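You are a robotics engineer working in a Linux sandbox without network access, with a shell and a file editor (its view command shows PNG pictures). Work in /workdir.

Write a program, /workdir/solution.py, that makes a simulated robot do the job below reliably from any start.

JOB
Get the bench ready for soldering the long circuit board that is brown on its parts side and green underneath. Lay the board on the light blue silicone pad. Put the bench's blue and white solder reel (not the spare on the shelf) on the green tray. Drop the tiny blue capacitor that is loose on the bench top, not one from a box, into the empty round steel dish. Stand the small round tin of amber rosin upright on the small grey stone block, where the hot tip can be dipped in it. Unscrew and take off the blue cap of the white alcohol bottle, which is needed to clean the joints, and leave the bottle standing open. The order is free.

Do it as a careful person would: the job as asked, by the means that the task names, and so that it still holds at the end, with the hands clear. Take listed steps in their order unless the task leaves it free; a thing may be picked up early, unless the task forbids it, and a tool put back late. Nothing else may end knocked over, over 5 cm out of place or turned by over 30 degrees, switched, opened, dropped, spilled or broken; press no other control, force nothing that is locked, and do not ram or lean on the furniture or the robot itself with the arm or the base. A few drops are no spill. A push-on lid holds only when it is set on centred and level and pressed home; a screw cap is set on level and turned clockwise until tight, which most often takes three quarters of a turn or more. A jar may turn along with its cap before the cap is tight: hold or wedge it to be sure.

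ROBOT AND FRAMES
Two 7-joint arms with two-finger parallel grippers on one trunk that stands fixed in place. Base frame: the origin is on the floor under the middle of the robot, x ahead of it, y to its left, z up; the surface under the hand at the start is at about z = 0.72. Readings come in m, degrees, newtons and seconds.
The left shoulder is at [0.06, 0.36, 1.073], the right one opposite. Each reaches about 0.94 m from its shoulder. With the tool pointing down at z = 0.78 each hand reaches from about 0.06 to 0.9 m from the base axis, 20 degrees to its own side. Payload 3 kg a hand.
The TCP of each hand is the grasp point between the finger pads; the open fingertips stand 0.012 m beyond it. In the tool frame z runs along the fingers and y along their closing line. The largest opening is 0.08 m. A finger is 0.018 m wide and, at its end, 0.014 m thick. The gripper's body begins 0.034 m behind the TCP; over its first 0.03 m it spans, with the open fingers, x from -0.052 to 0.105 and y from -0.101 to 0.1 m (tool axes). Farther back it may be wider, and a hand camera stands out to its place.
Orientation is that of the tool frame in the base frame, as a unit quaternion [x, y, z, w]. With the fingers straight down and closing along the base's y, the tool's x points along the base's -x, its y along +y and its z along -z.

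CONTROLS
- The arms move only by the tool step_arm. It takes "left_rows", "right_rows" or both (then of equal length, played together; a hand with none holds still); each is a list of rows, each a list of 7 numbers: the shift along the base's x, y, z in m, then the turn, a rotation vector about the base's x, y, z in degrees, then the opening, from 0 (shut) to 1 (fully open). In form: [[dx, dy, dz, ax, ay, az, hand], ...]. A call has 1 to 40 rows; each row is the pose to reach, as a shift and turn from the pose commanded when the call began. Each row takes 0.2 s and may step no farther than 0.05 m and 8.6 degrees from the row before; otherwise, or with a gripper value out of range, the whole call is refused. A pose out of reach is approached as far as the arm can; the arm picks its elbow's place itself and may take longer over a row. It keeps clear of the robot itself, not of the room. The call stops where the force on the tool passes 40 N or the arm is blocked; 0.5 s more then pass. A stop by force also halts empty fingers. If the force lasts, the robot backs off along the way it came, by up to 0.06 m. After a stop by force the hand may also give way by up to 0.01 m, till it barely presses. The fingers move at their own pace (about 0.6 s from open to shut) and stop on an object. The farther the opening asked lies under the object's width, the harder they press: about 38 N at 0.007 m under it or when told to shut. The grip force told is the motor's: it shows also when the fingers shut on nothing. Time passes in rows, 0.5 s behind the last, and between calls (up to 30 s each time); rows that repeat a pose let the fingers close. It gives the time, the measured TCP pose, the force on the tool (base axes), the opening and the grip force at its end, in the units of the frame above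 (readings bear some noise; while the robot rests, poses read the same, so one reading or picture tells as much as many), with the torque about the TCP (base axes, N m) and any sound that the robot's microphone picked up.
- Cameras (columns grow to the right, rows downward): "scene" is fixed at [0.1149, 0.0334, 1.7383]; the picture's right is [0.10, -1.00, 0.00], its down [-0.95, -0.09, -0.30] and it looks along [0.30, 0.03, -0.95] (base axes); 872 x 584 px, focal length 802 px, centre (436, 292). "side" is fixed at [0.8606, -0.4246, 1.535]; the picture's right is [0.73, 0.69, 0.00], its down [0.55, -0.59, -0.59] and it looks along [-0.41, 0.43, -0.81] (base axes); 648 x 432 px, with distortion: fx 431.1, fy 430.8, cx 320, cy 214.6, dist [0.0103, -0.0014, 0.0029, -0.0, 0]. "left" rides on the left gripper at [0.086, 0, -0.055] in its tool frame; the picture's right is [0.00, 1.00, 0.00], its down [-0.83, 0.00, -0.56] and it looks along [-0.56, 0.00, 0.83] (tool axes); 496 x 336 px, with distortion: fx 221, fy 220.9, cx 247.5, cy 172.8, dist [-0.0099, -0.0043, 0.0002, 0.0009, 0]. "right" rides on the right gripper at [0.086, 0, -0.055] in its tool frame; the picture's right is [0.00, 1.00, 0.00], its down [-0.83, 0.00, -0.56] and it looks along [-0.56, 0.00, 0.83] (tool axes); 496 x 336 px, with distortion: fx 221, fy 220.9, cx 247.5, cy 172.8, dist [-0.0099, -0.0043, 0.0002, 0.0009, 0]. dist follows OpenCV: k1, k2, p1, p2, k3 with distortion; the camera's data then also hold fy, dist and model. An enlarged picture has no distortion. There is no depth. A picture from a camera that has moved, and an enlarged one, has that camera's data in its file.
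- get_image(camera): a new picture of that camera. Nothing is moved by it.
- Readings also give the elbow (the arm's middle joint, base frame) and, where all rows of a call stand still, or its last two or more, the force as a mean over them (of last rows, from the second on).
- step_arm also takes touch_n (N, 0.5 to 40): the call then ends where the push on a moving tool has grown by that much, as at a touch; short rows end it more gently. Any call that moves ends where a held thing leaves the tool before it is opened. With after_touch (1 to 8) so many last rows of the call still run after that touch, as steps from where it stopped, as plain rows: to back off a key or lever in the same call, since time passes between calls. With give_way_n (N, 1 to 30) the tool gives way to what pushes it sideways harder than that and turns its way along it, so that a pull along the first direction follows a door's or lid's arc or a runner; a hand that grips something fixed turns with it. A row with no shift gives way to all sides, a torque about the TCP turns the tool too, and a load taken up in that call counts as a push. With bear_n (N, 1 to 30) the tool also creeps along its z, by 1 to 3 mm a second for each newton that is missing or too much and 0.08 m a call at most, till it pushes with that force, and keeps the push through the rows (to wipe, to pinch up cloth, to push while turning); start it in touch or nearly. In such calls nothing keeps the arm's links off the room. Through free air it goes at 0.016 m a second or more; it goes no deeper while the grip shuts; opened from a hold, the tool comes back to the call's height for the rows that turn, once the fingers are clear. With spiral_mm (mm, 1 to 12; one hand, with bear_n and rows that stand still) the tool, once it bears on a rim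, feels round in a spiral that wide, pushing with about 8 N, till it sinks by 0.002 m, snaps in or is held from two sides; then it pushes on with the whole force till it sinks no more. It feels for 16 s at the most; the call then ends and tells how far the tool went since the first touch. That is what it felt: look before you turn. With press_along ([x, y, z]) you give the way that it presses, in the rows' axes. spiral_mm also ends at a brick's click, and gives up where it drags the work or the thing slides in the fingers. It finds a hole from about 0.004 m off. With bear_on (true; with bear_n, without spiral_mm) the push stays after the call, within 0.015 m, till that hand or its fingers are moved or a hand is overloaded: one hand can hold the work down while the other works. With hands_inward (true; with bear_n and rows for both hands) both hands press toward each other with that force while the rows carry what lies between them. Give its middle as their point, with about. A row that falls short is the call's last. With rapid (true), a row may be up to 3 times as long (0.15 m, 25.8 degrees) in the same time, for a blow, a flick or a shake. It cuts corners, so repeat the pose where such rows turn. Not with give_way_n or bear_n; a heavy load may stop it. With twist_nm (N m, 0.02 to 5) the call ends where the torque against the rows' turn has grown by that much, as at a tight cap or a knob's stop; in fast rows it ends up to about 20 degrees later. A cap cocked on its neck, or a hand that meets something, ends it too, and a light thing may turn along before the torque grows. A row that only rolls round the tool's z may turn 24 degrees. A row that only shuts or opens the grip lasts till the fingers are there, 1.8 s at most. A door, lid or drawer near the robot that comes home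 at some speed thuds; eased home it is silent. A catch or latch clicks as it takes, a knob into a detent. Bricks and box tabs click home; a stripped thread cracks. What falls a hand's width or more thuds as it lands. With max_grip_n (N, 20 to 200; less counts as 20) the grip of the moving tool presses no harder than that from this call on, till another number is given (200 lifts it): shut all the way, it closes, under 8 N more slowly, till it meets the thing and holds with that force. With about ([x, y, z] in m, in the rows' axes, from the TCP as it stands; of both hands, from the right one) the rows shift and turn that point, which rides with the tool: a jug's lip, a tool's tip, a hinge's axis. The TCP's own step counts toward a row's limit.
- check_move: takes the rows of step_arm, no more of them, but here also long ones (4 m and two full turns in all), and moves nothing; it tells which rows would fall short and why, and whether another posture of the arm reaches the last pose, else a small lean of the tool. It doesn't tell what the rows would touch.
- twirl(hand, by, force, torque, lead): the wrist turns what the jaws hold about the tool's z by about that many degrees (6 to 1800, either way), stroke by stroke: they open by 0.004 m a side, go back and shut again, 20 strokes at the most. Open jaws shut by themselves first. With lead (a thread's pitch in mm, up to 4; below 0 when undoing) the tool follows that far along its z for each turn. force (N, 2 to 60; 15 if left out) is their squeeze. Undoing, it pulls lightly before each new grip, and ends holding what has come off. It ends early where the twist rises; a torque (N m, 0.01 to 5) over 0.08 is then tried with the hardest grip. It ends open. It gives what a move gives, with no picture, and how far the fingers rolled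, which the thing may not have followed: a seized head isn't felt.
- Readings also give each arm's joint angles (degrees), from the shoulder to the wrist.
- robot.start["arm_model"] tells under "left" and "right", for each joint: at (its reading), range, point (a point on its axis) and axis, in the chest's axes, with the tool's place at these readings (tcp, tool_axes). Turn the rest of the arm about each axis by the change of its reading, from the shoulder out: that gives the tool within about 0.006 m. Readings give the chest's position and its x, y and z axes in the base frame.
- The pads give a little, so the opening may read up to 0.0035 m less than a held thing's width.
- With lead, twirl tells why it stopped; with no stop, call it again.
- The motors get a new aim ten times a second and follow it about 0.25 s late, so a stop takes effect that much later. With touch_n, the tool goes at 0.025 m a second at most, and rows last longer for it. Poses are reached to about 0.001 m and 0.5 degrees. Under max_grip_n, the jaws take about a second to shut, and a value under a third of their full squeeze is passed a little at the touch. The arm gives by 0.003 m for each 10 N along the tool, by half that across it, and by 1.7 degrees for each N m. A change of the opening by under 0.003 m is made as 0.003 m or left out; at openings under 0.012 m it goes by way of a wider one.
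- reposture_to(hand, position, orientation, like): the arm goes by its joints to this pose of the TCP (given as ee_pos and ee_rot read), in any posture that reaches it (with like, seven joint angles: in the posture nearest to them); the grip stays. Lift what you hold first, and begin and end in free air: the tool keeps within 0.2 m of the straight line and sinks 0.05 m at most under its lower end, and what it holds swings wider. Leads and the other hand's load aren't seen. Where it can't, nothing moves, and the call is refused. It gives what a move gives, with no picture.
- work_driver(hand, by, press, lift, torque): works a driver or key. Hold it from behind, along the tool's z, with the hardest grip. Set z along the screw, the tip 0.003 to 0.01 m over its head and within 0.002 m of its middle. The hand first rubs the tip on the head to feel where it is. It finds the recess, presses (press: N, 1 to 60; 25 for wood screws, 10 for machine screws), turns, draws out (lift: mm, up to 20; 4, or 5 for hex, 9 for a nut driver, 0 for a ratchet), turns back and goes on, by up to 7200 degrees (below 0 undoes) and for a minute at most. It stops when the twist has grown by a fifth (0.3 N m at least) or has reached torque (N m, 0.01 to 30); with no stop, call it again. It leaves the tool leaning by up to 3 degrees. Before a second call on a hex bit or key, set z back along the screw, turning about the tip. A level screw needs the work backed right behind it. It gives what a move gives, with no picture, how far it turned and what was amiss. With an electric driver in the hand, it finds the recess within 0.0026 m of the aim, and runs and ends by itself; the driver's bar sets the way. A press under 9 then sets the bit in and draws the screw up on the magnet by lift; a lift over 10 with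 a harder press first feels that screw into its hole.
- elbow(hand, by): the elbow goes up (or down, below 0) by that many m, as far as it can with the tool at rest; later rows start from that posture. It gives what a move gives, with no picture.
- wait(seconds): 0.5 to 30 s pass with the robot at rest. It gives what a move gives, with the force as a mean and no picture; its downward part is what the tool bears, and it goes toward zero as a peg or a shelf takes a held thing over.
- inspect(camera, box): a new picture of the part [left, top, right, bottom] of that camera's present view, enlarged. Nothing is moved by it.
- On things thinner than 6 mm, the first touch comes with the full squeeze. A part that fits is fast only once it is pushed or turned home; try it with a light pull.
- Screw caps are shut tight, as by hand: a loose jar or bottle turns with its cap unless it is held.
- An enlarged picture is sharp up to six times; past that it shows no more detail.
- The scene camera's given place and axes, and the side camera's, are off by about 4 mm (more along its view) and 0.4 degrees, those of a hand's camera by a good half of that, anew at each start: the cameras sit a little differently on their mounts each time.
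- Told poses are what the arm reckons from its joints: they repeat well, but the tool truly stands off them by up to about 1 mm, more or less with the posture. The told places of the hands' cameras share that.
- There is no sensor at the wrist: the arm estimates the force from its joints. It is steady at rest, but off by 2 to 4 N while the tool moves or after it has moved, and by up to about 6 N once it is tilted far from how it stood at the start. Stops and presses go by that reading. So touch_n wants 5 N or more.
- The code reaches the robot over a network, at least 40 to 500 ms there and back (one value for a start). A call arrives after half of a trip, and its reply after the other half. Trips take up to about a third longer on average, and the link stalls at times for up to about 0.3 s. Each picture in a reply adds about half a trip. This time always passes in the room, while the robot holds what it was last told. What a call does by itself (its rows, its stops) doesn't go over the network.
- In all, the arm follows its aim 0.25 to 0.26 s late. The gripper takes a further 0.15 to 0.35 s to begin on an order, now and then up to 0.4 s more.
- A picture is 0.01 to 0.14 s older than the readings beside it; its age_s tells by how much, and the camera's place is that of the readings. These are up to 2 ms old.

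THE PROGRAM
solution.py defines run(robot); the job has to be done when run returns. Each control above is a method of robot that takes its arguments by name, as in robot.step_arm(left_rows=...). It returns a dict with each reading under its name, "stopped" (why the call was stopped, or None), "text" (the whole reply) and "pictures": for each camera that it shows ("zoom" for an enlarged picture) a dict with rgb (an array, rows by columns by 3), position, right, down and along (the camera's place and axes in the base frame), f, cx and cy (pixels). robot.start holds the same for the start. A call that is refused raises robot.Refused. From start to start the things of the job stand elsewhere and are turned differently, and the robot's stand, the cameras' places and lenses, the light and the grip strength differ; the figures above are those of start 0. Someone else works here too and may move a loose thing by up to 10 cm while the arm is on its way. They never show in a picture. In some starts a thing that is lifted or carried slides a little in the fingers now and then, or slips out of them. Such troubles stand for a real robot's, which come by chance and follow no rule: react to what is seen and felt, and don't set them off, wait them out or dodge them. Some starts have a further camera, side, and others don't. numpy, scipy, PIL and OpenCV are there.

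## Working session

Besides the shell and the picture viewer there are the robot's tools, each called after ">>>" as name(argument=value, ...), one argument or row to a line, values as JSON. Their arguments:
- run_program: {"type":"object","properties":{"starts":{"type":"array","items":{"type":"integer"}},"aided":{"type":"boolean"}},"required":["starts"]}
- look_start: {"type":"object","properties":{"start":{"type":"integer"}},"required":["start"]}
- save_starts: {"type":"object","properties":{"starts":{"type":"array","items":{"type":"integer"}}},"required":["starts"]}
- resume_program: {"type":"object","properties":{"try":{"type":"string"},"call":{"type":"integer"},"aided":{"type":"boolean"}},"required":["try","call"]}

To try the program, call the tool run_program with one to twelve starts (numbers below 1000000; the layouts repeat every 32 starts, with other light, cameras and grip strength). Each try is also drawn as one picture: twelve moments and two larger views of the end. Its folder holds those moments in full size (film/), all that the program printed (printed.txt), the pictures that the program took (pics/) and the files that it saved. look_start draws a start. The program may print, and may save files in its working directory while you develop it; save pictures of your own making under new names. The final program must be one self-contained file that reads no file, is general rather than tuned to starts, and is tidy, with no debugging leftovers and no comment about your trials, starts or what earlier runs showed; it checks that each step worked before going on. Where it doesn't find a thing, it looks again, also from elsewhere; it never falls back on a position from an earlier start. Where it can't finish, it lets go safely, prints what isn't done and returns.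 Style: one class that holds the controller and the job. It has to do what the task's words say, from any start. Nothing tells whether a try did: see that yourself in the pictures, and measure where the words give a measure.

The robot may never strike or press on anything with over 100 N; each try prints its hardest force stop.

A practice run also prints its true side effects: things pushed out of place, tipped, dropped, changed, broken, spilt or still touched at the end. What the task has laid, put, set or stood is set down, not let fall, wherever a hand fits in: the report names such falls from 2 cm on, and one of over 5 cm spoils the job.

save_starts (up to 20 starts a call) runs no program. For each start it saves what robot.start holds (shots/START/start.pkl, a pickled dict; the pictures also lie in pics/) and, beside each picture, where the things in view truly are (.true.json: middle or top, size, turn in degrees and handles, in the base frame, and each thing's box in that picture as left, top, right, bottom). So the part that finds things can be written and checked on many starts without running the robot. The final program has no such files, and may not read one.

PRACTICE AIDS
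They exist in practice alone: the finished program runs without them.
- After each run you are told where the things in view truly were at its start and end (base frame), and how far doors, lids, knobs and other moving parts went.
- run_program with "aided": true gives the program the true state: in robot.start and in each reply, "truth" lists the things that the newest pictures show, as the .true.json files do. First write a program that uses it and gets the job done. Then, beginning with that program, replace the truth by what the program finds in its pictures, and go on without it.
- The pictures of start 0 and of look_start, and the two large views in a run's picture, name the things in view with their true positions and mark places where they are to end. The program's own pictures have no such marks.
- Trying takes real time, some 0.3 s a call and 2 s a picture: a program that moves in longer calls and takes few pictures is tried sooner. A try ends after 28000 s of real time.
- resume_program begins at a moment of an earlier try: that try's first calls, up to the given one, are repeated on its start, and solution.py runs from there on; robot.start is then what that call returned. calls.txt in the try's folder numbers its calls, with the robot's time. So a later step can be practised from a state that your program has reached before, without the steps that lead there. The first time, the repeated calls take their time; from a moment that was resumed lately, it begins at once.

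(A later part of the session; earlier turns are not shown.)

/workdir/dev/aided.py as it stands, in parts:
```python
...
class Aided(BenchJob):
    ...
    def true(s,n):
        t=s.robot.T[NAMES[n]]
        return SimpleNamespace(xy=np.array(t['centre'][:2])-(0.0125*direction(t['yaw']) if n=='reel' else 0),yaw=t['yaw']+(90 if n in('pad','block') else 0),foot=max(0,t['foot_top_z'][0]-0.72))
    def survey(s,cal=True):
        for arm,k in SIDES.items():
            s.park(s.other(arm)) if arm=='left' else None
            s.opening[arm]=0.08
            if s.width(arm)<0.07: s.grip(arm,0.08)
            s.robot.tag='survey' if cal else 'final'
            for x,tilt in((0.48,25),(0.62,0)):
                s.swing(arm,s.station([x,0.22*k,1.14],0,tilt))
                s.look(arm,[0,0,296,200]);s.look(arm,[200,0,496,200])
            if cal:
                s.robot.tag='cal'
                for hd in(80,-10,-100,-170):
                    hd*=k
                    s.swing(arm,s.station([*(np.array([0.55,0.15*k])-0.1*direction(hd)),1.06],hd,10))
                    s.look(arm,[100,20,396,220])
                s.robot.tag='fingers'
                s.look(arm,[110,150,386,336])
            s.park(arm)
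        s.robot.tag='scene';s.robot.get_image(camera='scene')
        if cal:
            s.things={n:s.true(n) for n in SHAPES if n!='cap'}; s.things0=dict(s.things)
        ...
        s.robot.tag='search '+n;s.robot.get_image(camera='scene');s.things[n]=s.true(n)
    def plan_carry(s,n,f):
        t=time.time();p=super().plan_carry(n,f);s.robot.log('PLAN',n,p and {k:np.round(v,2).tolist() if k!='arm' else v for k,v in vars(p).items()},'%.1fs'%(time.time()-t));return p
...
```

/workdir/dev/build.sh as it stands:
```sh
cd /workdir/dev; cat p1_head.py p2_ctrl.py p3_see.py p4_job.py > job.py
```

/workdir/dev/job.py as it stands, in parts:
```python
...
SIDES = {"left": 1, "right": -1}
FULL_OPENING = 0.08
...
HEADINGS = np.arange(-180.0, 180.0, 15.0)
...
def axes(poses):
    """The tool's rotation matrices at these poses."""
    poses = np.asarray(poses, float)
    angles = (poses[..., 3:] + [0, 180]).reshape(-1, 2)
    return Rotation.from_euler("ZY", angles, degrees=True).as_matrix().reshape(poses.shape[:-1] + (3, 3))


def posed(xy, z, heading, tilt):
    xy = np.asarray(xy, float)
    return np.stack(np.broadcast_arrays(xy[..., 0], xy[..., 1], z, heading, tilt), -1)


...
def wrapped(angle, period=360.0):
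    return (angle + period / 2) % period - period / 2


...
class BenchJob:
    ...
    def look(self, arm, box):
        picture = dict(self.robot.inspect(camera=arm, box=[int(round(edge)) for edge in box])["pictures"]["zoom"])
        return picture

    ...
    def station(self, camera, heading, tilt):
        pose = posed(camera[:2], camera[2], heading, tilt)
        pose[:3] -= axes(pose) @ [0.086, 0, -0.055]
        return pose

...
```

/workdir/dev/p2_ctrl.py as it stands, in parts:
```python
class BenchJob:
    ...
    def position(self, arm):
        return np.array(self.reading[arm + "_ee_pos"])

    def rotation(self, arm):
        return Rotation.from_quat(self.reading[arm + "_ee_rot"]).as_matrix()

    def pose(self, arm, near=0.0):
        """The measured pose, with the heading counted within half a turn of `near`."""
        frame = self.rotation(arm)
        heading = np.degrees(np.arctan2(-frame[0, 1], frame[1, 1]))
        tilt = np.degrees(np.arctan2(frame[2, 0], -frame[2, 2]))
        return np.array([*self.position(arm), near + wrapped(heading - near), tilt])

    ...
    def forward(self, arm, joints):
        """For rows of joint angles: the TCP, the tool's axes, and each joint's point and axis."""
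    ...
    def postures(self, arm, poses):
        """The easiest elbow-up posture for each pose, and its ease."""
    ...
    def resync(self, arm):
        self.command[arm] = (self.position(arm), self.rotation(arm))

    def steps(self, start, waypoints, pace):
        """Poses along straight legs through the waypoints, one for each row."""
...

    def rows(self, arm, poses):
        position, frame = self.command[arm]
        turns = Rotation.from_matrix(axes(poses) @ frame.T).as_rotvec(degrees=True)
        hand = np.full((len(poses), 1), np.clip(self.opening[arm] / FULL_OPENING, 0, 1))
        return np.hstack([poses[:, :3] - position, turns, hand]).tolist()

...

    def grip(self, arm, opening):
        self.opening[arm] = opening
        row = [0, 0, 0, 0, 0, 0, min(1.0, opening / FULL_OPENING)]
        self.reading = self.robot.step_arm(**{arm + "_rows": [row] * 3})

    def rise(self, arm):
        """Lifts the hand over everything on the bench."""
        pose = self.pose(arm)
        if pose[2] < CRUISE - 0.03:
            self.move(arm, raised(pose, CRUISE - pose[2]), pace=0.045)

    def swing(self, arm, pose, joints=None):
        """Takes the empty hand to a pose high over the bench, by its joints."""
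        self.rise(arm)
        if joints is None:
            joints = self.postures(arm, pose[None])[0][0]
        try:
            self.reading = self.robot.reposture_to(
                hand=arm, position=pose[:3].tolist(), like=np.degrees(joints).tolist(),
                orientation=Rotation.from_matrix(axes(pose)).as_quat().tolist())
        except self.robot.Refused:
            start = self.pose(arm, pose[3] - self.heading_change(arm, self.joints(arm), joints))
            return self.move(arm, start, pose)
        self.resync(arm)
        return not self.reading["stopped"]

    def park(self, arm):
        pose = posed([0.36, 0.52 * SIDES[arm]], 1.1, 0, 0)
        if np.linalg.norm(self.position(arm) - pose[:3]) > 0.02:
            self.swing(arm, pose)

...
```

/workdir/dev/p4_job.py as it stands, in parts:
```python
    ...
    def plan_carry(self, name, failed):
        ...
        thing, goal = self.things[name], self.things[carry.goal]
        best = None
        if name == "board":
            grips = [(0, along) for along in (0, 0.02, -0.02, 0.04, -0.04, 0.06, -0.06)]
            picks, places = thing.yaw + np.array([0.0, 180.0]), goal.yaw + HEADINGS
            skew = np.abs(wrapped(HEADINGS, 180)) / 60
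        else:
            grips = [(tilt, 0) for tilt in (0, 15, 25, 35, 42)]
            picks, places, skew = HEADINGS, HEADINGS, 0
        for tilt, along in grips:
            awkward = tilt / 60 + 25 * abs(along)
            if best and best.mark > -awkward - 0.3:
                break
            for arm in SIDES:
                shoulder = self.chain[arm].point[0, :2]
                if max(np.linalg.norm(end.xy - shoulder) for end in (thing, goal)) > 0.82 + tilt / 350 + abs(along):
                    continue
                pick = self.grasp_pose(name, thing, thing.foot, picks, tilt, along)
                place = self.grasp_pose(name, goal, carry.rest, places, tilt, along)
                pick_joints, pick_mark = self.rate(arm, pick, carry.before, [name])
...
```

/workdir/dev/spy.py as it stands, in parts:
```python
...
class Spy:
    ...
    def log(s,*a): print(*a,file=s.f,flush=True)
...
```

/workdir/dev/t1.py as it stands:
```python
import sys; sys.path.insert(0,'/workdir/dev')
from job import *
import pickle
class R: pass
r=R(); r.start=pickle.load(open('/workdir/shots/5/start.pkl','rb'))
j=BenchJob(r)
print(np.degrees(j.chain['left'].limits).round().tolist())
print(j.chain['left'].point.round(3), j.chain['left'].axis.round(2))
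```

View /workdir/view/a.png

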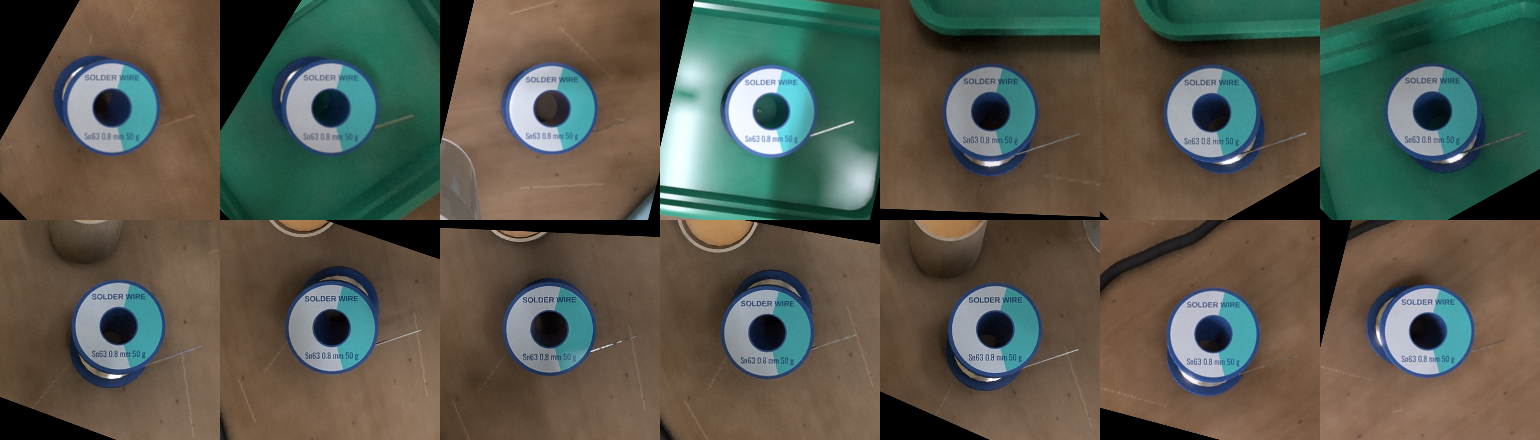

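```bash
cd /workdir/dev; python - <<'E'
import re
s=open('p2_ctrl.py').read()
a=s.index('    def rows(self'); b=s.index('    def grip(self')
s=s[:a]+'''    def play(self, arm, places, frames, **guard):
        """Plays a row for each place and orientation of the tool; False if the tool did not get through."""
        for first in range(0, len(places), 20):
            part = slice(first, first + 20)
            place, frame = self.command[arm]
            turns = Rotation.from_matrix(frames[part] @ frame.T).as_rotvec(degrees=True)
            hand = np.full((len(turns), 1), min(1.0, self.opening[arm] / FULL_OPENING))
            rows = np.hstack([places[part] - place, turns, hand]).tolist()
            self.reading = self.robot.step_arm(**{arm + "_rows": rows + rows[-1:]}, **guard)
            place, frame = self.command[arm] = places[part][-1], frames[part][-1]
            arrived = (not self.reading["stopped"] and np.linalg.norm(self.position(arm) - place) < 0.012
                       and Rotation.from_matrix(self.rotation(arm) @ frame.T).magnitude() < np.radians(5))
            if not arrived or "out of reach" in self.reading["text"]:
                self.resync(arm)
            if not arrived:
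                return False
        return True

    def move(self, arm, *waypoints, pace=0.035, **guard):
        """Takes the tool straight through the waypoints, by `pace` at most in a row."""
        poses = self.steps(self.pose(arm, waypoints[0][3]), waypoints, pace)
        return self.play(arm, poses[:, :3], axes(poses), **guard)

'''+s[b:]
a=s.index('    def swing(self'); b=s.index('    def park(self')
s=s[:a]+'''    def swing(self, arm, pose, joints=None):
        """Takes the empty hand to a pose high over the bench, on the way that turns all joints evenly."""
        self.rise(arm)
        if joints is None:
            joints = self.postures(arm, pose[None])[0][0]
        places, frames = self.forward(arm, np.linspace(self.joints(arm), joints, 600))[:2]
        places[:, 2] = np.maximum(places[:, 2], min(places[0, 2], pose[2]))
        turns = np.degrees(Rotation.from_matrix(frames[1:] @ frames[:-1].swapaxes(1, 2)).magnitude())
        rows = np.cumsum(np.maximum(np.linalg.norm(np.diff(places, axis=0), axis=1) / 0.04, turns / 7))
        keep = np.append(np.searchsorted(rows, np.arange(1, rows[-1])), -1)
        return self.play(arm, places[keep], frames[keep])

'''+s[b:]
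s=s.replace('[0.36, 0.52 * SIDES[arm]]','[0.33, 0.6 * SIDES[arm]]')
open('p2_ctrl.py','w').write(s)
s=open('p4_job.py').read()
s=s.replace('''            picks, places, skew = HEADINGS, HEADINGS, 0
''','''            picks, places, skew = HEADINGS, HEADINGS, 0
        if name == "reel":
            picks = thing.yaw + HEADINGS[np.abs(wrapped(HEADINGS, 180)) < 31]
''')
open('p4_job.py','w').write(s)
s=open('aided.py').read()
s=s.replace("(90 if n in('pad','block') else 0)","dict(pad=90,block=90,reel=-15).get(n,0)")
a=s.index('            for x,tilt in((0.48'); b=s.index('            s.park(arm)')
s=s[:a]+'''            for x,y,hd,tilt in((0.62,0.42,-90,10),(0.6,0.2,0,0),(0.46,0.1,0,25),(0.52,0.17,90,0))[0 if cal else 1:4 if cal else 3]:
                s.swing(arm,s.station([x,y*k,1.14],hd*k,tilt))
                s.look(arm,[0,0,312,210]);s.look(arm,[184,0,496,210])
            if cal:
                s.robot.tag='fingers'
                s.look(arm,[110,150,386,336])
'''+s[b:]
s=s.replace("def plan_carry(s,n,f):","""def swing(s,arm,pose,joints=None):
        if joints is None: joints=s.postures(arm,pose[None])[0][0]
        ok=super().swing(arm,pose,joints);d=np.degrees(np.abs(s.joints(arm)-joints).max())
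        if not ok or d>25: s.robot.log('SWING',ok,np.degrees(joints).round(),round(d))
        return ok
    def plan_carry(s,n,f):""")
open('aided.py','w').write(s)
E
sh build.sh; cat >> t1.py <<'E'
for arm,k in SIDES.items():
    P=np.array([j.station([x,y*k,1.14],hd*k,t) for x,y,hd,t in((0.62,0.42,-90,10),(0.6,0.2,0,0),(0.46,0.1,0,25),(0.52,0.17,90,0))]+[posed([0.33,0.6*k],1.1,0,0)])
    q,e=j.postures(arm,P);print(np.hstack([P.round(2),np.degrees(q).round(),e[:,None].round()]).tolist())
E
python t1.py | tail -2
```

```text
[[0.62, 0.34, 1.07, -90.0, 10.0, 4.0, 3.0, 1.0, 115.0, -11.0, 63.0, -80.0, 59.0], [0.69, 0.2, 1.08, 0.0, 0.0, 14.0, 17.0, -0.0, 94.0, 0.0, 69.0, 14.0, 67.0], [0.51, 0.1, 1.05, 0.0, 25.0, 26.0, 10.0, -0.0, 105.0, 11.0, 87.0, 23.0, 69.0], [0.52, 0.26, 1.08, 90.0, 0.0, 7.0, -14.0, 6.0, 132.0, 2.0, 62.0, 102.0, 17.0], [0.33, 0.6, 1.1, 0.0, 0.0, -42.0, -35.0, 0.0, 148.0, 0.0, 67.0, -42.0, 26.0]]
[[0.62, -0.34, 1.07, 90.0, 10.0, 4.0, 3.0, 1.0, 115.0, -11.0, 63.0, -80.0, 59.0], [0.69, -0.2, 1.08, 0.0, 0.0, 14.0, 17.0, -0.0, 94.0, 0.0, 69.0, 14.0, 67.0], [0.51, -0.1, 1.05, 0.0, 25.0, 26.0, 10.0, -0.0, 105.0, 11.0, 87.0, 23.0, 69.0], [0.52, -0.26, 1.08, -90.0, 0.0, 7.0, -14.0, 6.0, 132.0, 2.0, 62.0, 102.0, 17.0], [0.33, -0.6, 1.1, 0.0, 0.0, -42.0, -35.0, 0.0, 148.0, 0.0, 67.0, -42.0, 26.0]]
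```

>>> run_program(
  starts=[102,103,105,106,108,109,110,111,112,113],
  aided=true,
)

```text
start 102: the program crashed; ended at 308 s after 151 calls; force stops 1, the hardest at 134 N; side effects: new capacitor on the floor; alcohol bottle/cap is still touched; pressed on the robot itself with the arm or base; picture: runs/009_start102/film.png
truly, at the start (base frame, m): green control board middle [0.441, 0.184, 0.728], turned -146.0 degrees; blue silicone heat pad middle [0.353, 0.046, 0.724], turned 113.0 degrees; solder reel middle [0.374, -0.103, 0.73], turned -149.0 degrees; green tray top [0.447, -0.279, 0.722], turned 3.0 degrees; new blue capacitor middle [0.54, 0.444, 0.726], turned -82.0 degrees; steel dish middle [0.367, 0.388, 0.736], turned -95.0 degrees; rosin tin middle [0.481, -0.149, 0.732], turned -65.0 degrees; grey abrasive block middle [0.685, -0.292, 0.727], turned -77.0 degrees; alcohol bottle middle [0.497, 0.007, 0.781], turned -174.0 degrees; alcohol bottle cap middle [0.497, 0.007, 0.838], turned -174.0 degrees; black test probe middle [0.622, 0.327, 0.725], turned -103.0 degrees; red test probe middle [0.641, 0.307, 0.725], turned -96.0 degrees; green tray middle [0.447, -0.279, 0.727], turned 3.0 degrees; gun trigger middle [0.691, 0.211, 0.746], slid to -0.0 (shut 0.0, open 0.005); bulged capacitor middle [0.408, 0.169, 0.728], turned -146.0 degrees; soldering gun middle [0.702, 0.2, 0.746], turned 82.0 degrees
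truly, at the end (base frame, m): green control board middle [0.354, 0.046, 0.736], turned -157.0 degrees; blue silicone heat pad middle [0.353, 0.047, 0.724], turned 113.0 degrees; solder reel middle [0.436, -0.286, 0.732], turned -150.0 degrees; green tray top [0.447, -0.279, 0.722], turned 3.0 degrees; new blue capacitor middle [-0.21, 1.313, 0.006], turned -29.0 degrees; steel dish middle [0.367, 0.388, 0.736], turned -95.0 degrees; rosin tin middle [0.685, -0.292, 0.746], turned -65.0 degrees; grey abrasive block middle [0.685, -0.292, 0.727], turned -77.0 degrees; alcohol bottle middle [0.497, 0.007, 0.781], turned -174.0 degrees; alcohol bottle cap middle [0.54, 0.041, 0.855], turned 106.0 degrees; soldering gun middle [0.702, 0.2, 0.746], turned 82.0 degrees; gun trigger middle [0.691, 0.211, 0.746], slid to -0.0 (shut 0.0, open 0.005); bulged capacitor middle [0.318, 0.037, 0.736], turned -157.0 degrees; small capacitor middle [0.81, 0.065, 0.728], turned -78.0 degrees; eraser middle [0.81, 0.095, 0.734], turned -99.0 degrees; sleeve middle [0.826, 0.069, 0.728], turned -83.0 degrees
truly, parts that move: gun trigger slides from 0 (shut) to 5 (open) mm: -0 at the start, -0 to -0 on the way, -0 at the end; red socket switch turns from -12 (shut) to 12 (open) degrees: 12 at the start, 12 to 12 on the way, 12 at the end
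reel True
tin True
capacitor False
board True
Traceback (most recent call last):
  File "solution.py", line 4, in run
    _run(robot)
    ~~~~^^^^^^^
  File "/workdir/dev/aided.py", line 46, in run
    t=time.time();Aided(Spy(robot)).run();print('real %.0f s'%(time.time()-t))
                  ~~~~~~~~~~~~~~~~~~~~~^^
  File "/workdir/dev/job.py", line 616, in run
    print("bottle", self.open_bottle())
                    ~~~~~~~~~~~~~~~~^^
  File "/workdir/dev/job.py", line 599, in open_bottle
    self.haul(turner, "cap", raised(spot, 0.015))
    ~~~~~~~~~^^^^^^^^^^^^^^^^^^^^^^^^^^^^^^^^^^^^
  File "/workdir/dev/job.py", line 413, in haul
    return self.move(arm, *legs, end, pace=0.03) and self.holds(arm, name)
           ~~~~~~~~~^^^^^^^^^^^^^^^^^^^^^^^^^^^^
  File "/workdir/dev/job.py", line 280, in move
    return self.play(arm, poses[:, :3], axes(poses), **guard)
           ~~~~~~~~~^^^^^^^^^^^^^^^^^^^^^^^^^^^^^^^^^^^^^^^^^
  File "/workdir/dev/job.py", line 267, in play
    self.reading = self.robot.step_arm(**{arm + "_rows": rows + rows[-1:]}, **guard)
                   ~~~~~~~~~~~~~~~~~~~^^^^^^^^^^^^^^^^^^^^^^^^^^^^^^^^^^^^^^^^^^^^^^
  File "/workdir/dev/spy.py", line 17, in call
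    try: r=getattr(s.r,name)(**k)
           ~~~~~~~~~~~~~~~~~^^^^^
Refused: row 1 steps farther than a row can; nothing moved

start 103: the program ran to its end; ended at 280 s after 168 calls; force stops 0; side effects: none; picture: runs/009_start103/film.png
truly, at the start (base frame, m): green control board middle [0.457, 0.102, 0.728], turned -42.0 degrees; blue silicone heat pad middle [0.393, -0.049, 0.724], turned -170.0 degrees; solder reel middle [0.513, -0.224, 0.73], turned 129.0 degrees; green tray top [0.452, -0.341, 0.722], turned -2.0 degrees; new blue capacitor middle [0.619, 0.221, 0.726], turned -44.0 degrees; steel dish middle [0.514, 0.265, 0.736], turned 43.0 degrees; rosin tin middle [0.585, 0.055, 0.732], turned 66.0 degrees; grey abrasive block middle [0.679, -0.362, 0.727], turned -45.0 degrees; alcohol bottle middle [0.523, -0.132, 0.781], turned 146.0 degrees; alcohol bottle cap middle [0.523, -0.132, 0.838], turned 146.0 degrees; green tray middle [0.452, -0.341, 0.727], turned -2.0 degrees; soldering gun cord middle [0.68, -0.387, 0.725]; bulged capacitor middle [0.48, 0.073, 0.728], turned -42.0 degrees; black test probe middle [0.68, 0.247, 0.725], turned -108.0 degrees; gun trigger middle [0.739, 0.126, 0.746], slid to -0.0 (shut 0.0, open 0.005); red test probe middle [0.697, 0.227, 0.725], turned -101.0 degrees
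truly, at the end (base frame, m): green control board middle [0.393, -0.049, 0.736], turned -79.0 degrees; blue silicone heat pad middle [0.393, -0.049, 0.724], turned -170.0 degrees; solder reel middle [0.444, -0.332, 0.732], turned 134.0 degrees; green tray top [0.452, -0.341, 0.722], turned -2.0 degrees; new blue capacitor middle [0.515, 0.265, 0.73], turned -56.0 degrees; steel dish middle [0.514, 0.265, 0.736], turned 43.0 degrees; rosin tin middle [0.679, -0.362, 0.746], turned 21.0 degrees; grey abrasive block middle [0.679, -0.362, 0.727], turned -45.0 degrees; alcohol bottle middle [0.523, -0.132, 0.781], turned 146.0 degrees
truly, parts that move: gun trigger slides from 0 (shut) to 5 (open) mm: -0 at the start, -0 to -0 on the way, -0 at the end; long-nose pliers handle turns from 0 (shut) to 38 (open) degrees: -0 at the start, -0 to -0 on the way, -0 at the end; tweezers leg turns from 0 (shut) to 3 (open) degrees: -0 at the start, -0 to -0 on the way, -0 at the end; red socket switch turns from -12 (shut) to 12 (open) degrees: 12 at the start, 12 to 12 on the way, 12 at the end
reel True
tin True
capacitor True
board True
bottle True
real 313 s

start 105: the program ran to its end; ended at 292 s after 167 calls; force stops 0; side effects: none; picture: runs/009_start105/film.png
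truly, at the start (base frame, m): green control board middle [0.49, 0.151, 0.728], turned 175.0 degrees; blue silicone heat pad middle [0.568, -0.178, 0.724], turned -164.0 degrees; solder reel middle [0.578, 0.012, 0.73], turned 172.0 degrees; green tray top [0.465, -0.336, 0.722], turned -3.0 degrees; new blue capacitor middle [0.772, 0.266, 0.726], turned -98.0 degrees; steel dish middle [0.538, 0.237, 0.736], turned -14.0 degrees; rosin tin middle [0.826, -0.261, 0.732], turned -41.0 degrees; grey abrasive block middle [0.777, -0.198, 0.727], turned 91.0 degrees; alcohol bottle middle [0.418, 0.017, 0.781], turned -75.0 degrees; alcohol bottle cap middle [0.418, 0.017, 0.838], turned -75.0 degrees; green tray middle [0.465, -0.336, 0.727], turned -3.0 degrees; bulged capacitor middle [0.455, 0.16, 0.728], turned 175.0 degrees; soldering gun cord middle [0.691, -0.387, 0.725]; black test probe middle [0.705, 0.247, 0.725], turned -109.0 degrees; red test probe middle [0.722, 0.226, 0.725], turned -102.0 degrees; gun trigger middle [0.761, 0.125, 0.746], slid to -0.0 (shut 0.0, open 0.005)
truly, at the end (base frame, m): green control board middle [0.568, -0.178, 0.736], turned 106.0 degrees; blue silicone heat pad middle [0.568, -0.178, 0.724], turned -164.0 degrees; solder reel middle [0.463, -0.324, 0.732], turned 105.0 degrees; green tray top [0.465, -0.336, 0.722], turned -3.0 degrees; new blue capacitor middle [0.538, 0.237, 0.73], turned -82.0 degrees; steel dish middle [0.538, 0.237, 0.736], turned -14.0 degrees; rosin tin middle [0.777, -0.198, 0.746], turned -41.0 degrees; grey abrasive block middle [0.777, -0.197, 0.727], turned 92.0 degrees; alcohol bottle middle [0.417, 0.017, 0.781], turned -75.0 degrees
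truly, parts that move: gun trigger slides from 0 (shut) to 5 (open) mm: -0 at the start, -0 to -0 on the way, -0 at the end; tweezers leg turns from 0 (shut) to 3 (open) degrees: -0 at the start, -0 to -0 on the way, -0 at the end
reel True
tin True
capacitor True
board True
bottle True
real 314 s

start 106: the program ran to its end; ended at 437 s after 254 calls; force stops 0; side effects: none; picture: runs/009_start106/film.png
truly, at the start (base frame, m): green control board middle [0.4, 0.294, 0.728], turned 103.0 degrees; blue silicone heat pad middle [0.433, -0.16, 0.724], turned 117.0 degrees; solder reel middle [0.54, -0.124, 0.73], turned -59.0 degrees; green tray top [0.461, -0.31, 0.722], turned 5.0 degrees; new blue capacitor middle [0.403, 0.137, 0.726], turned 80.0 degrees; steel dish middle [0.486, 0.105, 0.736], turned -172.0 degrees; rosin tin middle [0.822, -0.247, 0.732], turned 154.0 degrees; grey abrasive block middle [0.75, -0.018, 0.727], turned -164.0 degrees; alcohol bottle middle [0.444, -0.001, 0.781], turned -168.0 degrees; gun trigger middle [0.69, 0.187, 0.746], slid to -0.0 (shut 0.0, open 0.005); alcohol bottle cap middle [0.444, -0.001, 0.838], turned -168.0 degrees; red test probe middle [0.637, 0.282, 0.725], turned -94.0 degrees; black test probe middle [0.618, 0.3, 0.725], turned -101.0 degrees; soldering gun middle [0.702, 0.176, 0.746], turned 83.0 degrees; soldering gun cord middle [0.692, -0.329, 0.725]; green tray middle [0.461, -0.31, 0.727], turned 5.0 degrees
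truly, at the end (base frame, m): green control board middle [0.434, -0.159, 0.736], turned 27.0 degrees; blue silicone heat pad middle [0.433, -0.16, 0.724], turned 117.0 degrees; solder reel middle [0.467, -0.321, 0.732], turned -61.0 degrees; green tray top [0.461, -0.31, 0.722], turned 5.0 degrees; new blue capacitor middle [0.486, 0.105, 0.73], turned 35.0 degrees; steel dish middle [0.486, 0.106, 0.736], turned -172.0 degrees; rosin tin middle [0.751, -0.018, 0.746], turned 168.0 degrees; grey abrasive block middle [0.75, -0.018, 0.727], turned -165.0 degrees; alcohol bottle middle [0.442, -0.001, 0.781], turned -166.0 degrees
truly, parts that move: gun trigger slides from 0 (shut) to 5 (open) mm: -0 at the start, -0 to -0 on the way, -0 at the end; long-nose pliers handle turns from 0 (shut) to 38 (open) degrees: -0 at the start, -0 to -0 on the way, -0 at the end; tweezers leg turns from 0 (shut) to 3 (open) degrees: -0 at the start, -0 to -0 on the way, -0 at the end; red socket switch turns from -12 (shut) to 12 (open) degrees: 12 at the start, 12 to 12 on the way, 12 at the end
reel True
tin True
capacitor True
board True
bottle True
real 588 s

start 108: the program ran to its end; ended at 394 s after 197 calls; force stops 1, the hardest at 40 N; side effects: none; picture: runs/009_start108/film.png
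truly, at the start (base frame, m): green control board middle [0.42, 0.075, 0.728], turned -95.0 degrees; blue silicone heat pad middle [0.471, -0.189, 0.724], turned 14.0 degrees; solder reel middle [0.503, 0.005, 0.73], turned 103.0 degrees; green tray top [0.362, -0.341, 0.722], turned -5.0 degrees; new blue capacitor middle [0.354, 0.154, 0.726], turned 31.0 degrees; steel dish middle [0.413, 0.28, 0.736], turned -177.0 degrees; rosin tin middle [0.609, -0.185, 0.732], turned -9.0 degrees; grey abrasive block middle [0.687, -0.252, 0.727], turned -141.0 degrees; alcohol bottle middle [0.315, 0.096, 0.781], turned 129.0 degrees; black test probe middle [0.623, 0.233, 0.725], turned -111.0 degrees; red test probe middle [0.639, 0.211, 0.725], turned -104.0 degrees; gun trigger middle [0.675, 0.108, 0.746], slid to -0.0 (shut 0.0, open 0.005); soldering gun cord middle [0.587, -0.4, 0.725]; soldering gun middle [0.684, 0.096, 0.746], turned 73.0 degrees; soldering gun plug middle [0.818, -0.413, 0.757], turned -95.0 degrees; alcohol bottle cap middle [0.315, 0.096, 0.838], turned 129.0 degrees
truly, at the end (base frame, m): green control board middle [0.471, -0.188, 0.736], turned -76.0 degrees; blue silicone heat pad middle [0.471, -0.189, 0.724], turned 14.0 degrees; solder reel middle [0.503, 0.005, 0.73], turned 103.0 degrees; green tray top [0.362, -0.341, 0.722], turned -5.0 degrees; new blue capacitor middle [0.413, 0.281, 0.73], turned 91.0 degrees; steel dish middle [0.413, 0.28, 0.736], turned -177.0 degrees; rosin tin middle [0.687, -0.251, 0.746], turned -24.0 degrees; grey abrasive block middle [0.687, -0.252, 0.727], turned -141.0 degrees; alcohol bottle middle [0.315, 0.095, 0.781], turned 127.0 degrees
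truly, parts that move: gun trigger slides from 0 (shut) to 5 (open) mm: -0 at the start, -0 to -0 on the way, -0 at the end; right crocodile clip turns from 0 (shut) to 24 (open) degrees: -0 at the start, -0 to -0 on the way, -0 at the end; right clip arm turns from 0 (shut) to 60 (open) degrees: -0 at the start, -0 to -0 on the way, -0 at the end; red socket switch turns from -12 (shut) to 12 (open) degrees: 12 at the start, 12 to 12 on the way, 12 at the end; tweezers leg turns from 0 (shut) to 3 (open) degrees: -0 at the start, -0 to -0 on the way, -0 at the end
reel False
tin True
capacitor True
board True
bottle True
real 426 s

start 109: the program ran to its end; ended at 306 s after 180 calls; force stops 0; side effects: none; picture: runs/009_start109/film.png
truly, at the start (base frame, m): green control board middle [0.513, 0.065, 0.728], turned -48.0 degrees; blue silicone heat pad middle [0.393, -0.147, 0.724], turned 134.0 degrees; solder reel middle [0.515, -0.179, 0.73], turned 29.0 degrees; green tray top [0.426, -0.332, 0.722], turned -6.0 degrees; new blue capacitor middle [0.399, 0.073, 0.726], turned 177.0 degrees; steel dish middle [0.438, 0.333, 0.736], turned -151.0 degrees; rosin tin middle [0.808, -0.203, 0.732], turned 128.0 degrees; grey abrasive block middle [0.697, -0.112, 0.727], turned -34.0 degrees; alcohol bottle middle [0.544, -0.096, 0.781], turned 3.0 degrees; soldering gun cord middle [0.649, -0.395, 0.725]; green tray middle [0.426, -0.332, 0.727], turned -6.0 degrees; alcohol bottle cap middle [0.544, -0.096, 0.838], turned 3.0 degrees; bulged capacitor middle [0.533, 0.034, 0.728], turned -48.0 degrees; black test probe middle [0.698, 0.237, 0.725], turned -112.0 degrees; red test probe middle [0.714, 0.215, 0.725], turned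 -105.0 degrees; gun trigger middle [0.747, 0.112, 0.746], slid to -0.0 (shut 0.0, open 0.005)
truly, at the end (base frame, m): green control board middle [0.394, -0.147, 0.736], turned -136.0 degrees; blue silicone heat pad middle [0.393, -0.147, 0.724], turned 134.0 degrees; solder reel middle [0.438, -0.333, 0.732], turned 0.0 degrees; green tray top [0.426, -0.332, 0.722], turned -6.0 degrees; new blue capacitor middle [0.438, 0.334, 0.73], turned -168.0 degrees; steel dish middle [0.438, 0.333, 0.736], turned -151.0 degrees; rosin tin middle [0.697, -0.112, 0.746], turned 142.0 degrees; grey abrasive block middle [0.697, -0.112, 0.727], turned -34.0 degrees; alcohol bottle middle [0.544, -0.095, 0.781], turned 5.0 degrees
truly, parts that move: gun trigger slides from 0 (shut) to 5 (open) mm: -0 at the start, -0 to -0 on the way, -0 at the end; tweezers leg turns from 0 (shut) to 3 (open) degrees: -0 at the start, -0 to -0 on the way, -0 at the end; long-nose pliers handle turns from 0 (shut) to 38 (open) degrees: -0 at the start, -0 to -0 on the way, -0 at the end
reel True
tin True
capacitor True
board True
bottle True
real 327 s

start 110: the program crashed; ended at 148 s after 87 calls; force stops 0; side effects: none; picture: runs/009_start110/film.png
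truly, at the start (base frame, m): green control board middle [0.355, 0.331, 0.728], turned 96.0 degrees; blue silicone heat pad middle [0.459, -0.055, 0.724], turned -72.0 degrees; solder reel middle [0.479, 0.054, 0.73], turned 66.0 degrees; green tray top [0.467, -0.299, 0.722], turned 4.0 degrees; new blue capacitor middle [0.452, 0.362, 0.726], turned -58.0 degrees; steel dish middle [0.508, 0.2, 0.736], turned -178.0 degrees; rosin tin middle [0.66, -0.161, 0.732], turned 7.0 degrees; grey abrasive block middle [0.757, -0.231, 0.727], turned -74.0 degrees; alcohol bottle middle [0.375, 0.025, 0.781], turned -169.0 degrees; black test probe middle [0.632, 0.309, 0.725], turned -102.0 degrees; red test probe middle [0.652, 0.29, 0.725], turned -95.0 degrees; gun trigger middle [0.703, 0.195, 0.746], slid to -0.0 (shut 0.0, open 0.005); alcohol bottle cap middle [0.375, 0.025, 0.838], turned -169.0 degrees; soldering gun cord middle [0.698, -0.321, 0.725]; soldering gun middle [0.715, 0.184, 0.746], turned 83.0 degrees; bulged capacitor middle [0.357, 0.368, 0.728], turned 96.0 degrees
truly, at the end (base frame, m): green control board middle [0.355, 0.331, 0.728], turned 96.0 degrees; blue silicone heat pad middle [0.459, -0.055, 0.724], turned -72.0 degrees; solder reel middle [0.473, -0.29, 0.732], turned 60.0 degrees; green tray top [0.467, -0.299, 0.722], turned 4.0 degrees; new blue capacitor middle [0.509, 0.2, 0.73], turned -62.0 degrees; steel dish middle [0.508, 0.2, 0.736], turned -178.0 degrees; rosin tin middle [0.758, -0.231, 0.746], turned -8.0 degrees; grey abrasive block middle [0.758, -0.231, 0.727], turned -74.0 degrees; alcohol bottle middle [0.375, 0.025, 0.781], turned -169.0 degrees; bulged capacitor middle [0.357, 0.368, 0.728], turned 96.0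 degrees; black test probe middle [0.632, 0.309, 0.725], turned -102.0 degrees; red test probe middle [0.652, 0.29, 0.725], turned -95.0 degrees; alcohol bottle cap middle [0.375, 0.025, 0.838], turned -169.0 degrees; gun trigger middle [0.703, 0.195, 0.746], slid to -0.0 (shut 0.0, open 0.005)
truly, parts that move: gun trigger slides from 0 (shut) to 5 (open) mm: -0 at the start, -0 to -0 on the way, -0 at the end; red socket switch turns from -12 (shut) to 12 (open) degrees: 12 at the start, 12 to 12 on the way, 12 at the end
reel True
tin True
capacitor True
Traceback (most recent call last):
  File "solution.py", line 4, in run
    _run(robot)
    ~~~~^^^^^^^
  File "/workdir/dev/aided.py", line 46, in run
    t=time.time();Aided(Spy(robot)).run();print('real %.0f s'%(time.time()-t))
                  ~~~~~~~~~~~~~~~~~~~~~^^
  File "/workdir/dev/job.py", line 615, in run
    print(name, self.carry(name))
                ~~~~~~~~~~^^^^^^
  File "/workdir/dev/job.py", line 476, in carry
    if not self.approach(arm, backed(pose, HOVER), plan.joints):
           ~~~~~~~~~~~~~^^^^^^^^^^^^^^^^^^^^^^^^^^^^^^^^^^^^^^^
  File "/workdir/dev/job.py", line 317, in approach
    return self.move(arm, pose)
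           ~~~~~~~~~^^^^^^^^^^^
  File "/workdir/dev/job.py", line 280, in move
    return self.play(arm, poses[:, :3], axes(poses), **guard)
           ~~~~~~~~~^^^^^^^^^^^^^^^^^^^^^^^^^^^^^^^^^^^^^^^^^
  File "/workdir/dev/job.py", line 267, in play
    self.reading = self.robot.step_arm(**{arm + "_rows": rows + rows[-1:]}, **guard)
                   ~~~~~~~~~~~~~~~~~~~^^^^^^^^^^^^^^^^^^^^^^^^^^^^^^^^^^^^^^^^^^^^^^
  File "/workdir/dev/spy.py", line 17, in call
    try: r=getattr(s.r,name)(**k)
           ~~~~~~~~~~~~~~~~~^^^^^
Refused: row 1 steps farther than a row can; nothing moved

start 111: the program ran to its end; ended at 332 s after 172 calls; force stops 0; side effects: none; picture: runs/009_start111/film.png
truly, at the start (base frame, m): green control board middle [0.517, 0.182, 0.728], turned -51.0 degrees; blue silicone heat pad middle [0.503, -0.08, 0.724], turned 11.0 degrees; solder reel middle [0.622, -0.089, 0.73], turned 28.0 degrees; green tray top [0.555, -0.295, 0.722], turned 3.0 degrees; new blue capacitor middle [0.59, 0.411, 0.726], turned -148.0 degrees; steel dish middle [0.462, 0.366, 0.736], turned 160.0 degrees; rosin tin middle [0.905, -0.122, 0.732], turned -95.0 degrees; grey abrasive block middle [0.687, -0.348, 0.727], turned -100.0 degrees; alcohol bottle middle [0.641, -0.176, 0.781], turned -178.0 degrees; alcohol bottle cap middle [0.641, -0.176, 0.838], turned -178.0 degrees; green tray middle [0.555, -0.295, 0.727], turned 3.0 degrees; black test probe middle [0.73, 0.311, 0.725], turned -103.0 degrees; bulged capacitor middle [0.535, 0.15, 0.728], turned -51.0 degrees; soldering gun cord middle [0.785, -0.321, 0.725]; red test probe middle [0.749, 0.291, 0.725], turned -96.0 degrees; gun trigger middle [0.799, 0.195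, 0.746], slid to -0.0 (shut 0.0, open 0.005)
truly, at the end (base frame, m): green control board middle [0.504, -0.08, 0.736], turned -79.0 degrees; blue silicone heat pad middle [0.503, -0.08, 0.724], turned 11.0 degrees; solder reel middle [0.553, -0.307, 0.732], turned -90.0 degrees; green tray top [0.555, -0.295, 0.722], turned 3.0 degrees; new blue capacitor middle [0.462, 0.367, 0.73], turned -178.0 degrees; steel dish middle [0.462, 0.366, 0.736], turned 160.0 degrees; rosin tin middle [0.687, -0.349, 0.746], turned -155.0 degrees; grey abrasive block middle [0.687, -0.347, 0.727], turned -100.0 degrees; alcohol bottle middle [0.641, -0.176, 0.781], turned -177.0 degrees
truly, parts that move: gun trigger slides from 0 (shut) to 5 (open) mm: -0 at the start, -0 to -0 on the way, -0 at the end; tweezers leg turns from 0 (shut) to 3 (open) degrees: -0 at the start, -0 to -0 on the way, -0 at the end; red socket switch turns from -12 (shut) to 12 (open) degrees: 12 at the start, 12 to 12 on the way, 12 at the end
reel True
tin True
capacitor True
board True
bottle True
real 344 s

start 112: the program ran to its end; ended at 326 s after 169 calls; force stops 0; side effects: none; picture: runs/009_start112/film.png
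truly, at the start (base frame, m): green control board middle [0.489, 0.052, 0.728], turned 58.0 degrees; blue silicone heat pad middle [0.337, 0.077, 0.724], turned -96.0 degrees; solder reel middle [0.491, -0.115, 0.73], turned 149.0 degrees; green tray top [0.412, -0.313, 0.722], turned -1.0 degrees; new blue capacitor middle [0.539, 0.198, 0.726], turned -103.0 degrees; steel dish middle [0.39, 0.278, 0.736], turned -58.0 degrees; rosin tin middle [0.641, -0.135, 0.732], turned -99.0 degrees; grey abrasive block middle [0.523, -0.425, 0.727], turned -168.0 degrees; alcohol bottle middle [0.35, -0.043, 0.781], turned -74.0 degrees; soldering gun cord middle [0.64, -0.355, 0.725]; green tray middle [0.412, -0.313, 0.727], turned -1.0 degrees; gun trigger middle [0.689, 0.159, 0.746], slid to -0.0 (shut 0.0, open 0.005); soldering gun middle [0.7, 0.147, 0.746], turned 78.0 degrees; cleaning brush middle [0.694, -0.491, 0.727], turned -103.0 degrees; red test probe middle [0.646, 0.258, 0.725], turned -100.0 degrees; black test probe middle [0.628, 0.279, 0.725], turned -107.0 degrees
truly, at the end (base frame, m): green control board middle [0.337, 0.076, 0.736], turned -36.0 degrees; blue silicone heat pad middle [0.337, 0.077, 0.724], turned -96.0 degrees; solder reel middle [0.403, -0.305, 0.732], turned 135.0 degrees; green tray top [0.412, -0.313, 0.722], turned -1.0 degrees; new blue capacitor middle [0.391, 0.278, 0.73], turned -82.0 degrees; steel dish middle [0.389, 0.278, 0.736], turned -58.0 degrees; rosin tin middle [0.523, -0.425, 0.746], turned -114.0 degrees; grey abrasive block middle [0.523, -0.425, 0.727], turned -168.0 degrees; alcohol bottle middle [0.351, -0.044, 0.781], turned -66.0 degrees
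truly, parts that move: gun trigger slides from 0 (shut) to 5 (open) mm: -0 at the start, -0 to -0 on the way, -0 at the end; right crocodile clip turns from 0 (shut) to 24 (open) degrees: -0 at the start, -0 to -0 on the way, -0 at the end; long-nose pliers handle turns from 0 (shut) to 38 (open) degrees: -0 at the start, -0 to -0 on the way, -0 at the end; red socket switch turns from -12 (shut) to 12 (open) degrees: 12 at the start, 12 to 12 on the way, 12 at the end; tweezers leg turns from 0 (shut) to 3 (open) degrees: -0 at the start, -0 to -0 on the way, -0 at the end
reel True
tin True
capacitor True
board True
bottle True
real 371 s

start 113: the program ran to its end; ended at 306 s after 182 calls; force stops 0; side effects: none; picture: runs/009_start113/film.png
truly, at the start (base frame, m): green control board middle [0.336, 0.195, 0.728], turned 88.0 degrees; blue silicone heat pad middle [0.395, -0.047, 0.724], turned -96.0 degrees; solder reel middle [0.425, -0.15, 0.73], turned 62.0 degrees; green tray top [0.48, -0.284, 0.722], turned 6.0 degrees; new blue capacitor middle [0.401, 0.321, 0.726], turned 35.0 degrees; steel dish middle [0.529, 0.181, 0.736], turned -173.0 degrees; rosin tin middle [0.83, -0.084, 0.732], turned 7.0 degrees; grey abrasive block middle [0.921, -0.191, 0.727], turned 52.0 degrees; alcohol bottle middle [0.555, -0.033, 0.781], turned 167.0 degrees; alcohol bottle cap middle [0.555, -0.033, 0.838], turned 167.0 degrees; gun trigger middle [0.698, 0.218, 0.746], slid to -0.0 (shut 0.0, open 0.005); soldering gun middle [0.71, 0.208, 0.746], turned 85.0 degrees; red test probe middle [0.643, 0.312, 0.725], turned -93.0 degrees; black test probe middle [0.623, 0.33, 0.725], turned -100.0 degrees; green tray middle [0.48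, -0.284, 0.727], turned 6.0 degrees; soldering gun cord middle [0.711, -0.298, 0.725]
truly, at the end (base frame, m): green control board middle [0.395, -0.046, 0.736], turned 174.0 degrees; blue silicone heat pad middle [0.395, -0.047, 0.724], turned -96.0 degrees; solder reel middle [0.487, -0.274, 0.732], turned 60.0 degrees; green tray top [0.48, -0.284, 0.722], turned 6.0 degrees; new blue capacitor middle [0.53, 0.18, 0.73], turned 21.0 degrees; steel dish middle [0.529, 0.181, 0.736], turned -173.0 degrees; rosin tin middle [0.922, -0.187, 0.746], turned -8.0 degrees; grey abrasive block middle [0.92, -0.191, 0.727], turned 52.0 degrees; alcohol bottle middle [0.555, -0.033, 0.781], turned 168.0 degrees
truly, parts that move: gun trigger slides from 0 (shut) to 5 (open) mm: -0 at the start, -0 to -0 on the way, -0 at the end; long-nose pliers handle turns from 0 (shut) to 38 (open) degrees: -0 at the start, -0 to -0 on the way, -0 at the end; red socket switch turns from -12 (shut) to 12 (open) degrees: 12 at the start, 12 to 12 on the way, 12 at the end; tweezers leg turns from 0 (shut) to 3 (open) degrees: -0 at the start, -0 to -0 on the way, -0 at the end
reel True
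tin True
capacitor True
board True
bottle True
real 326 s
```

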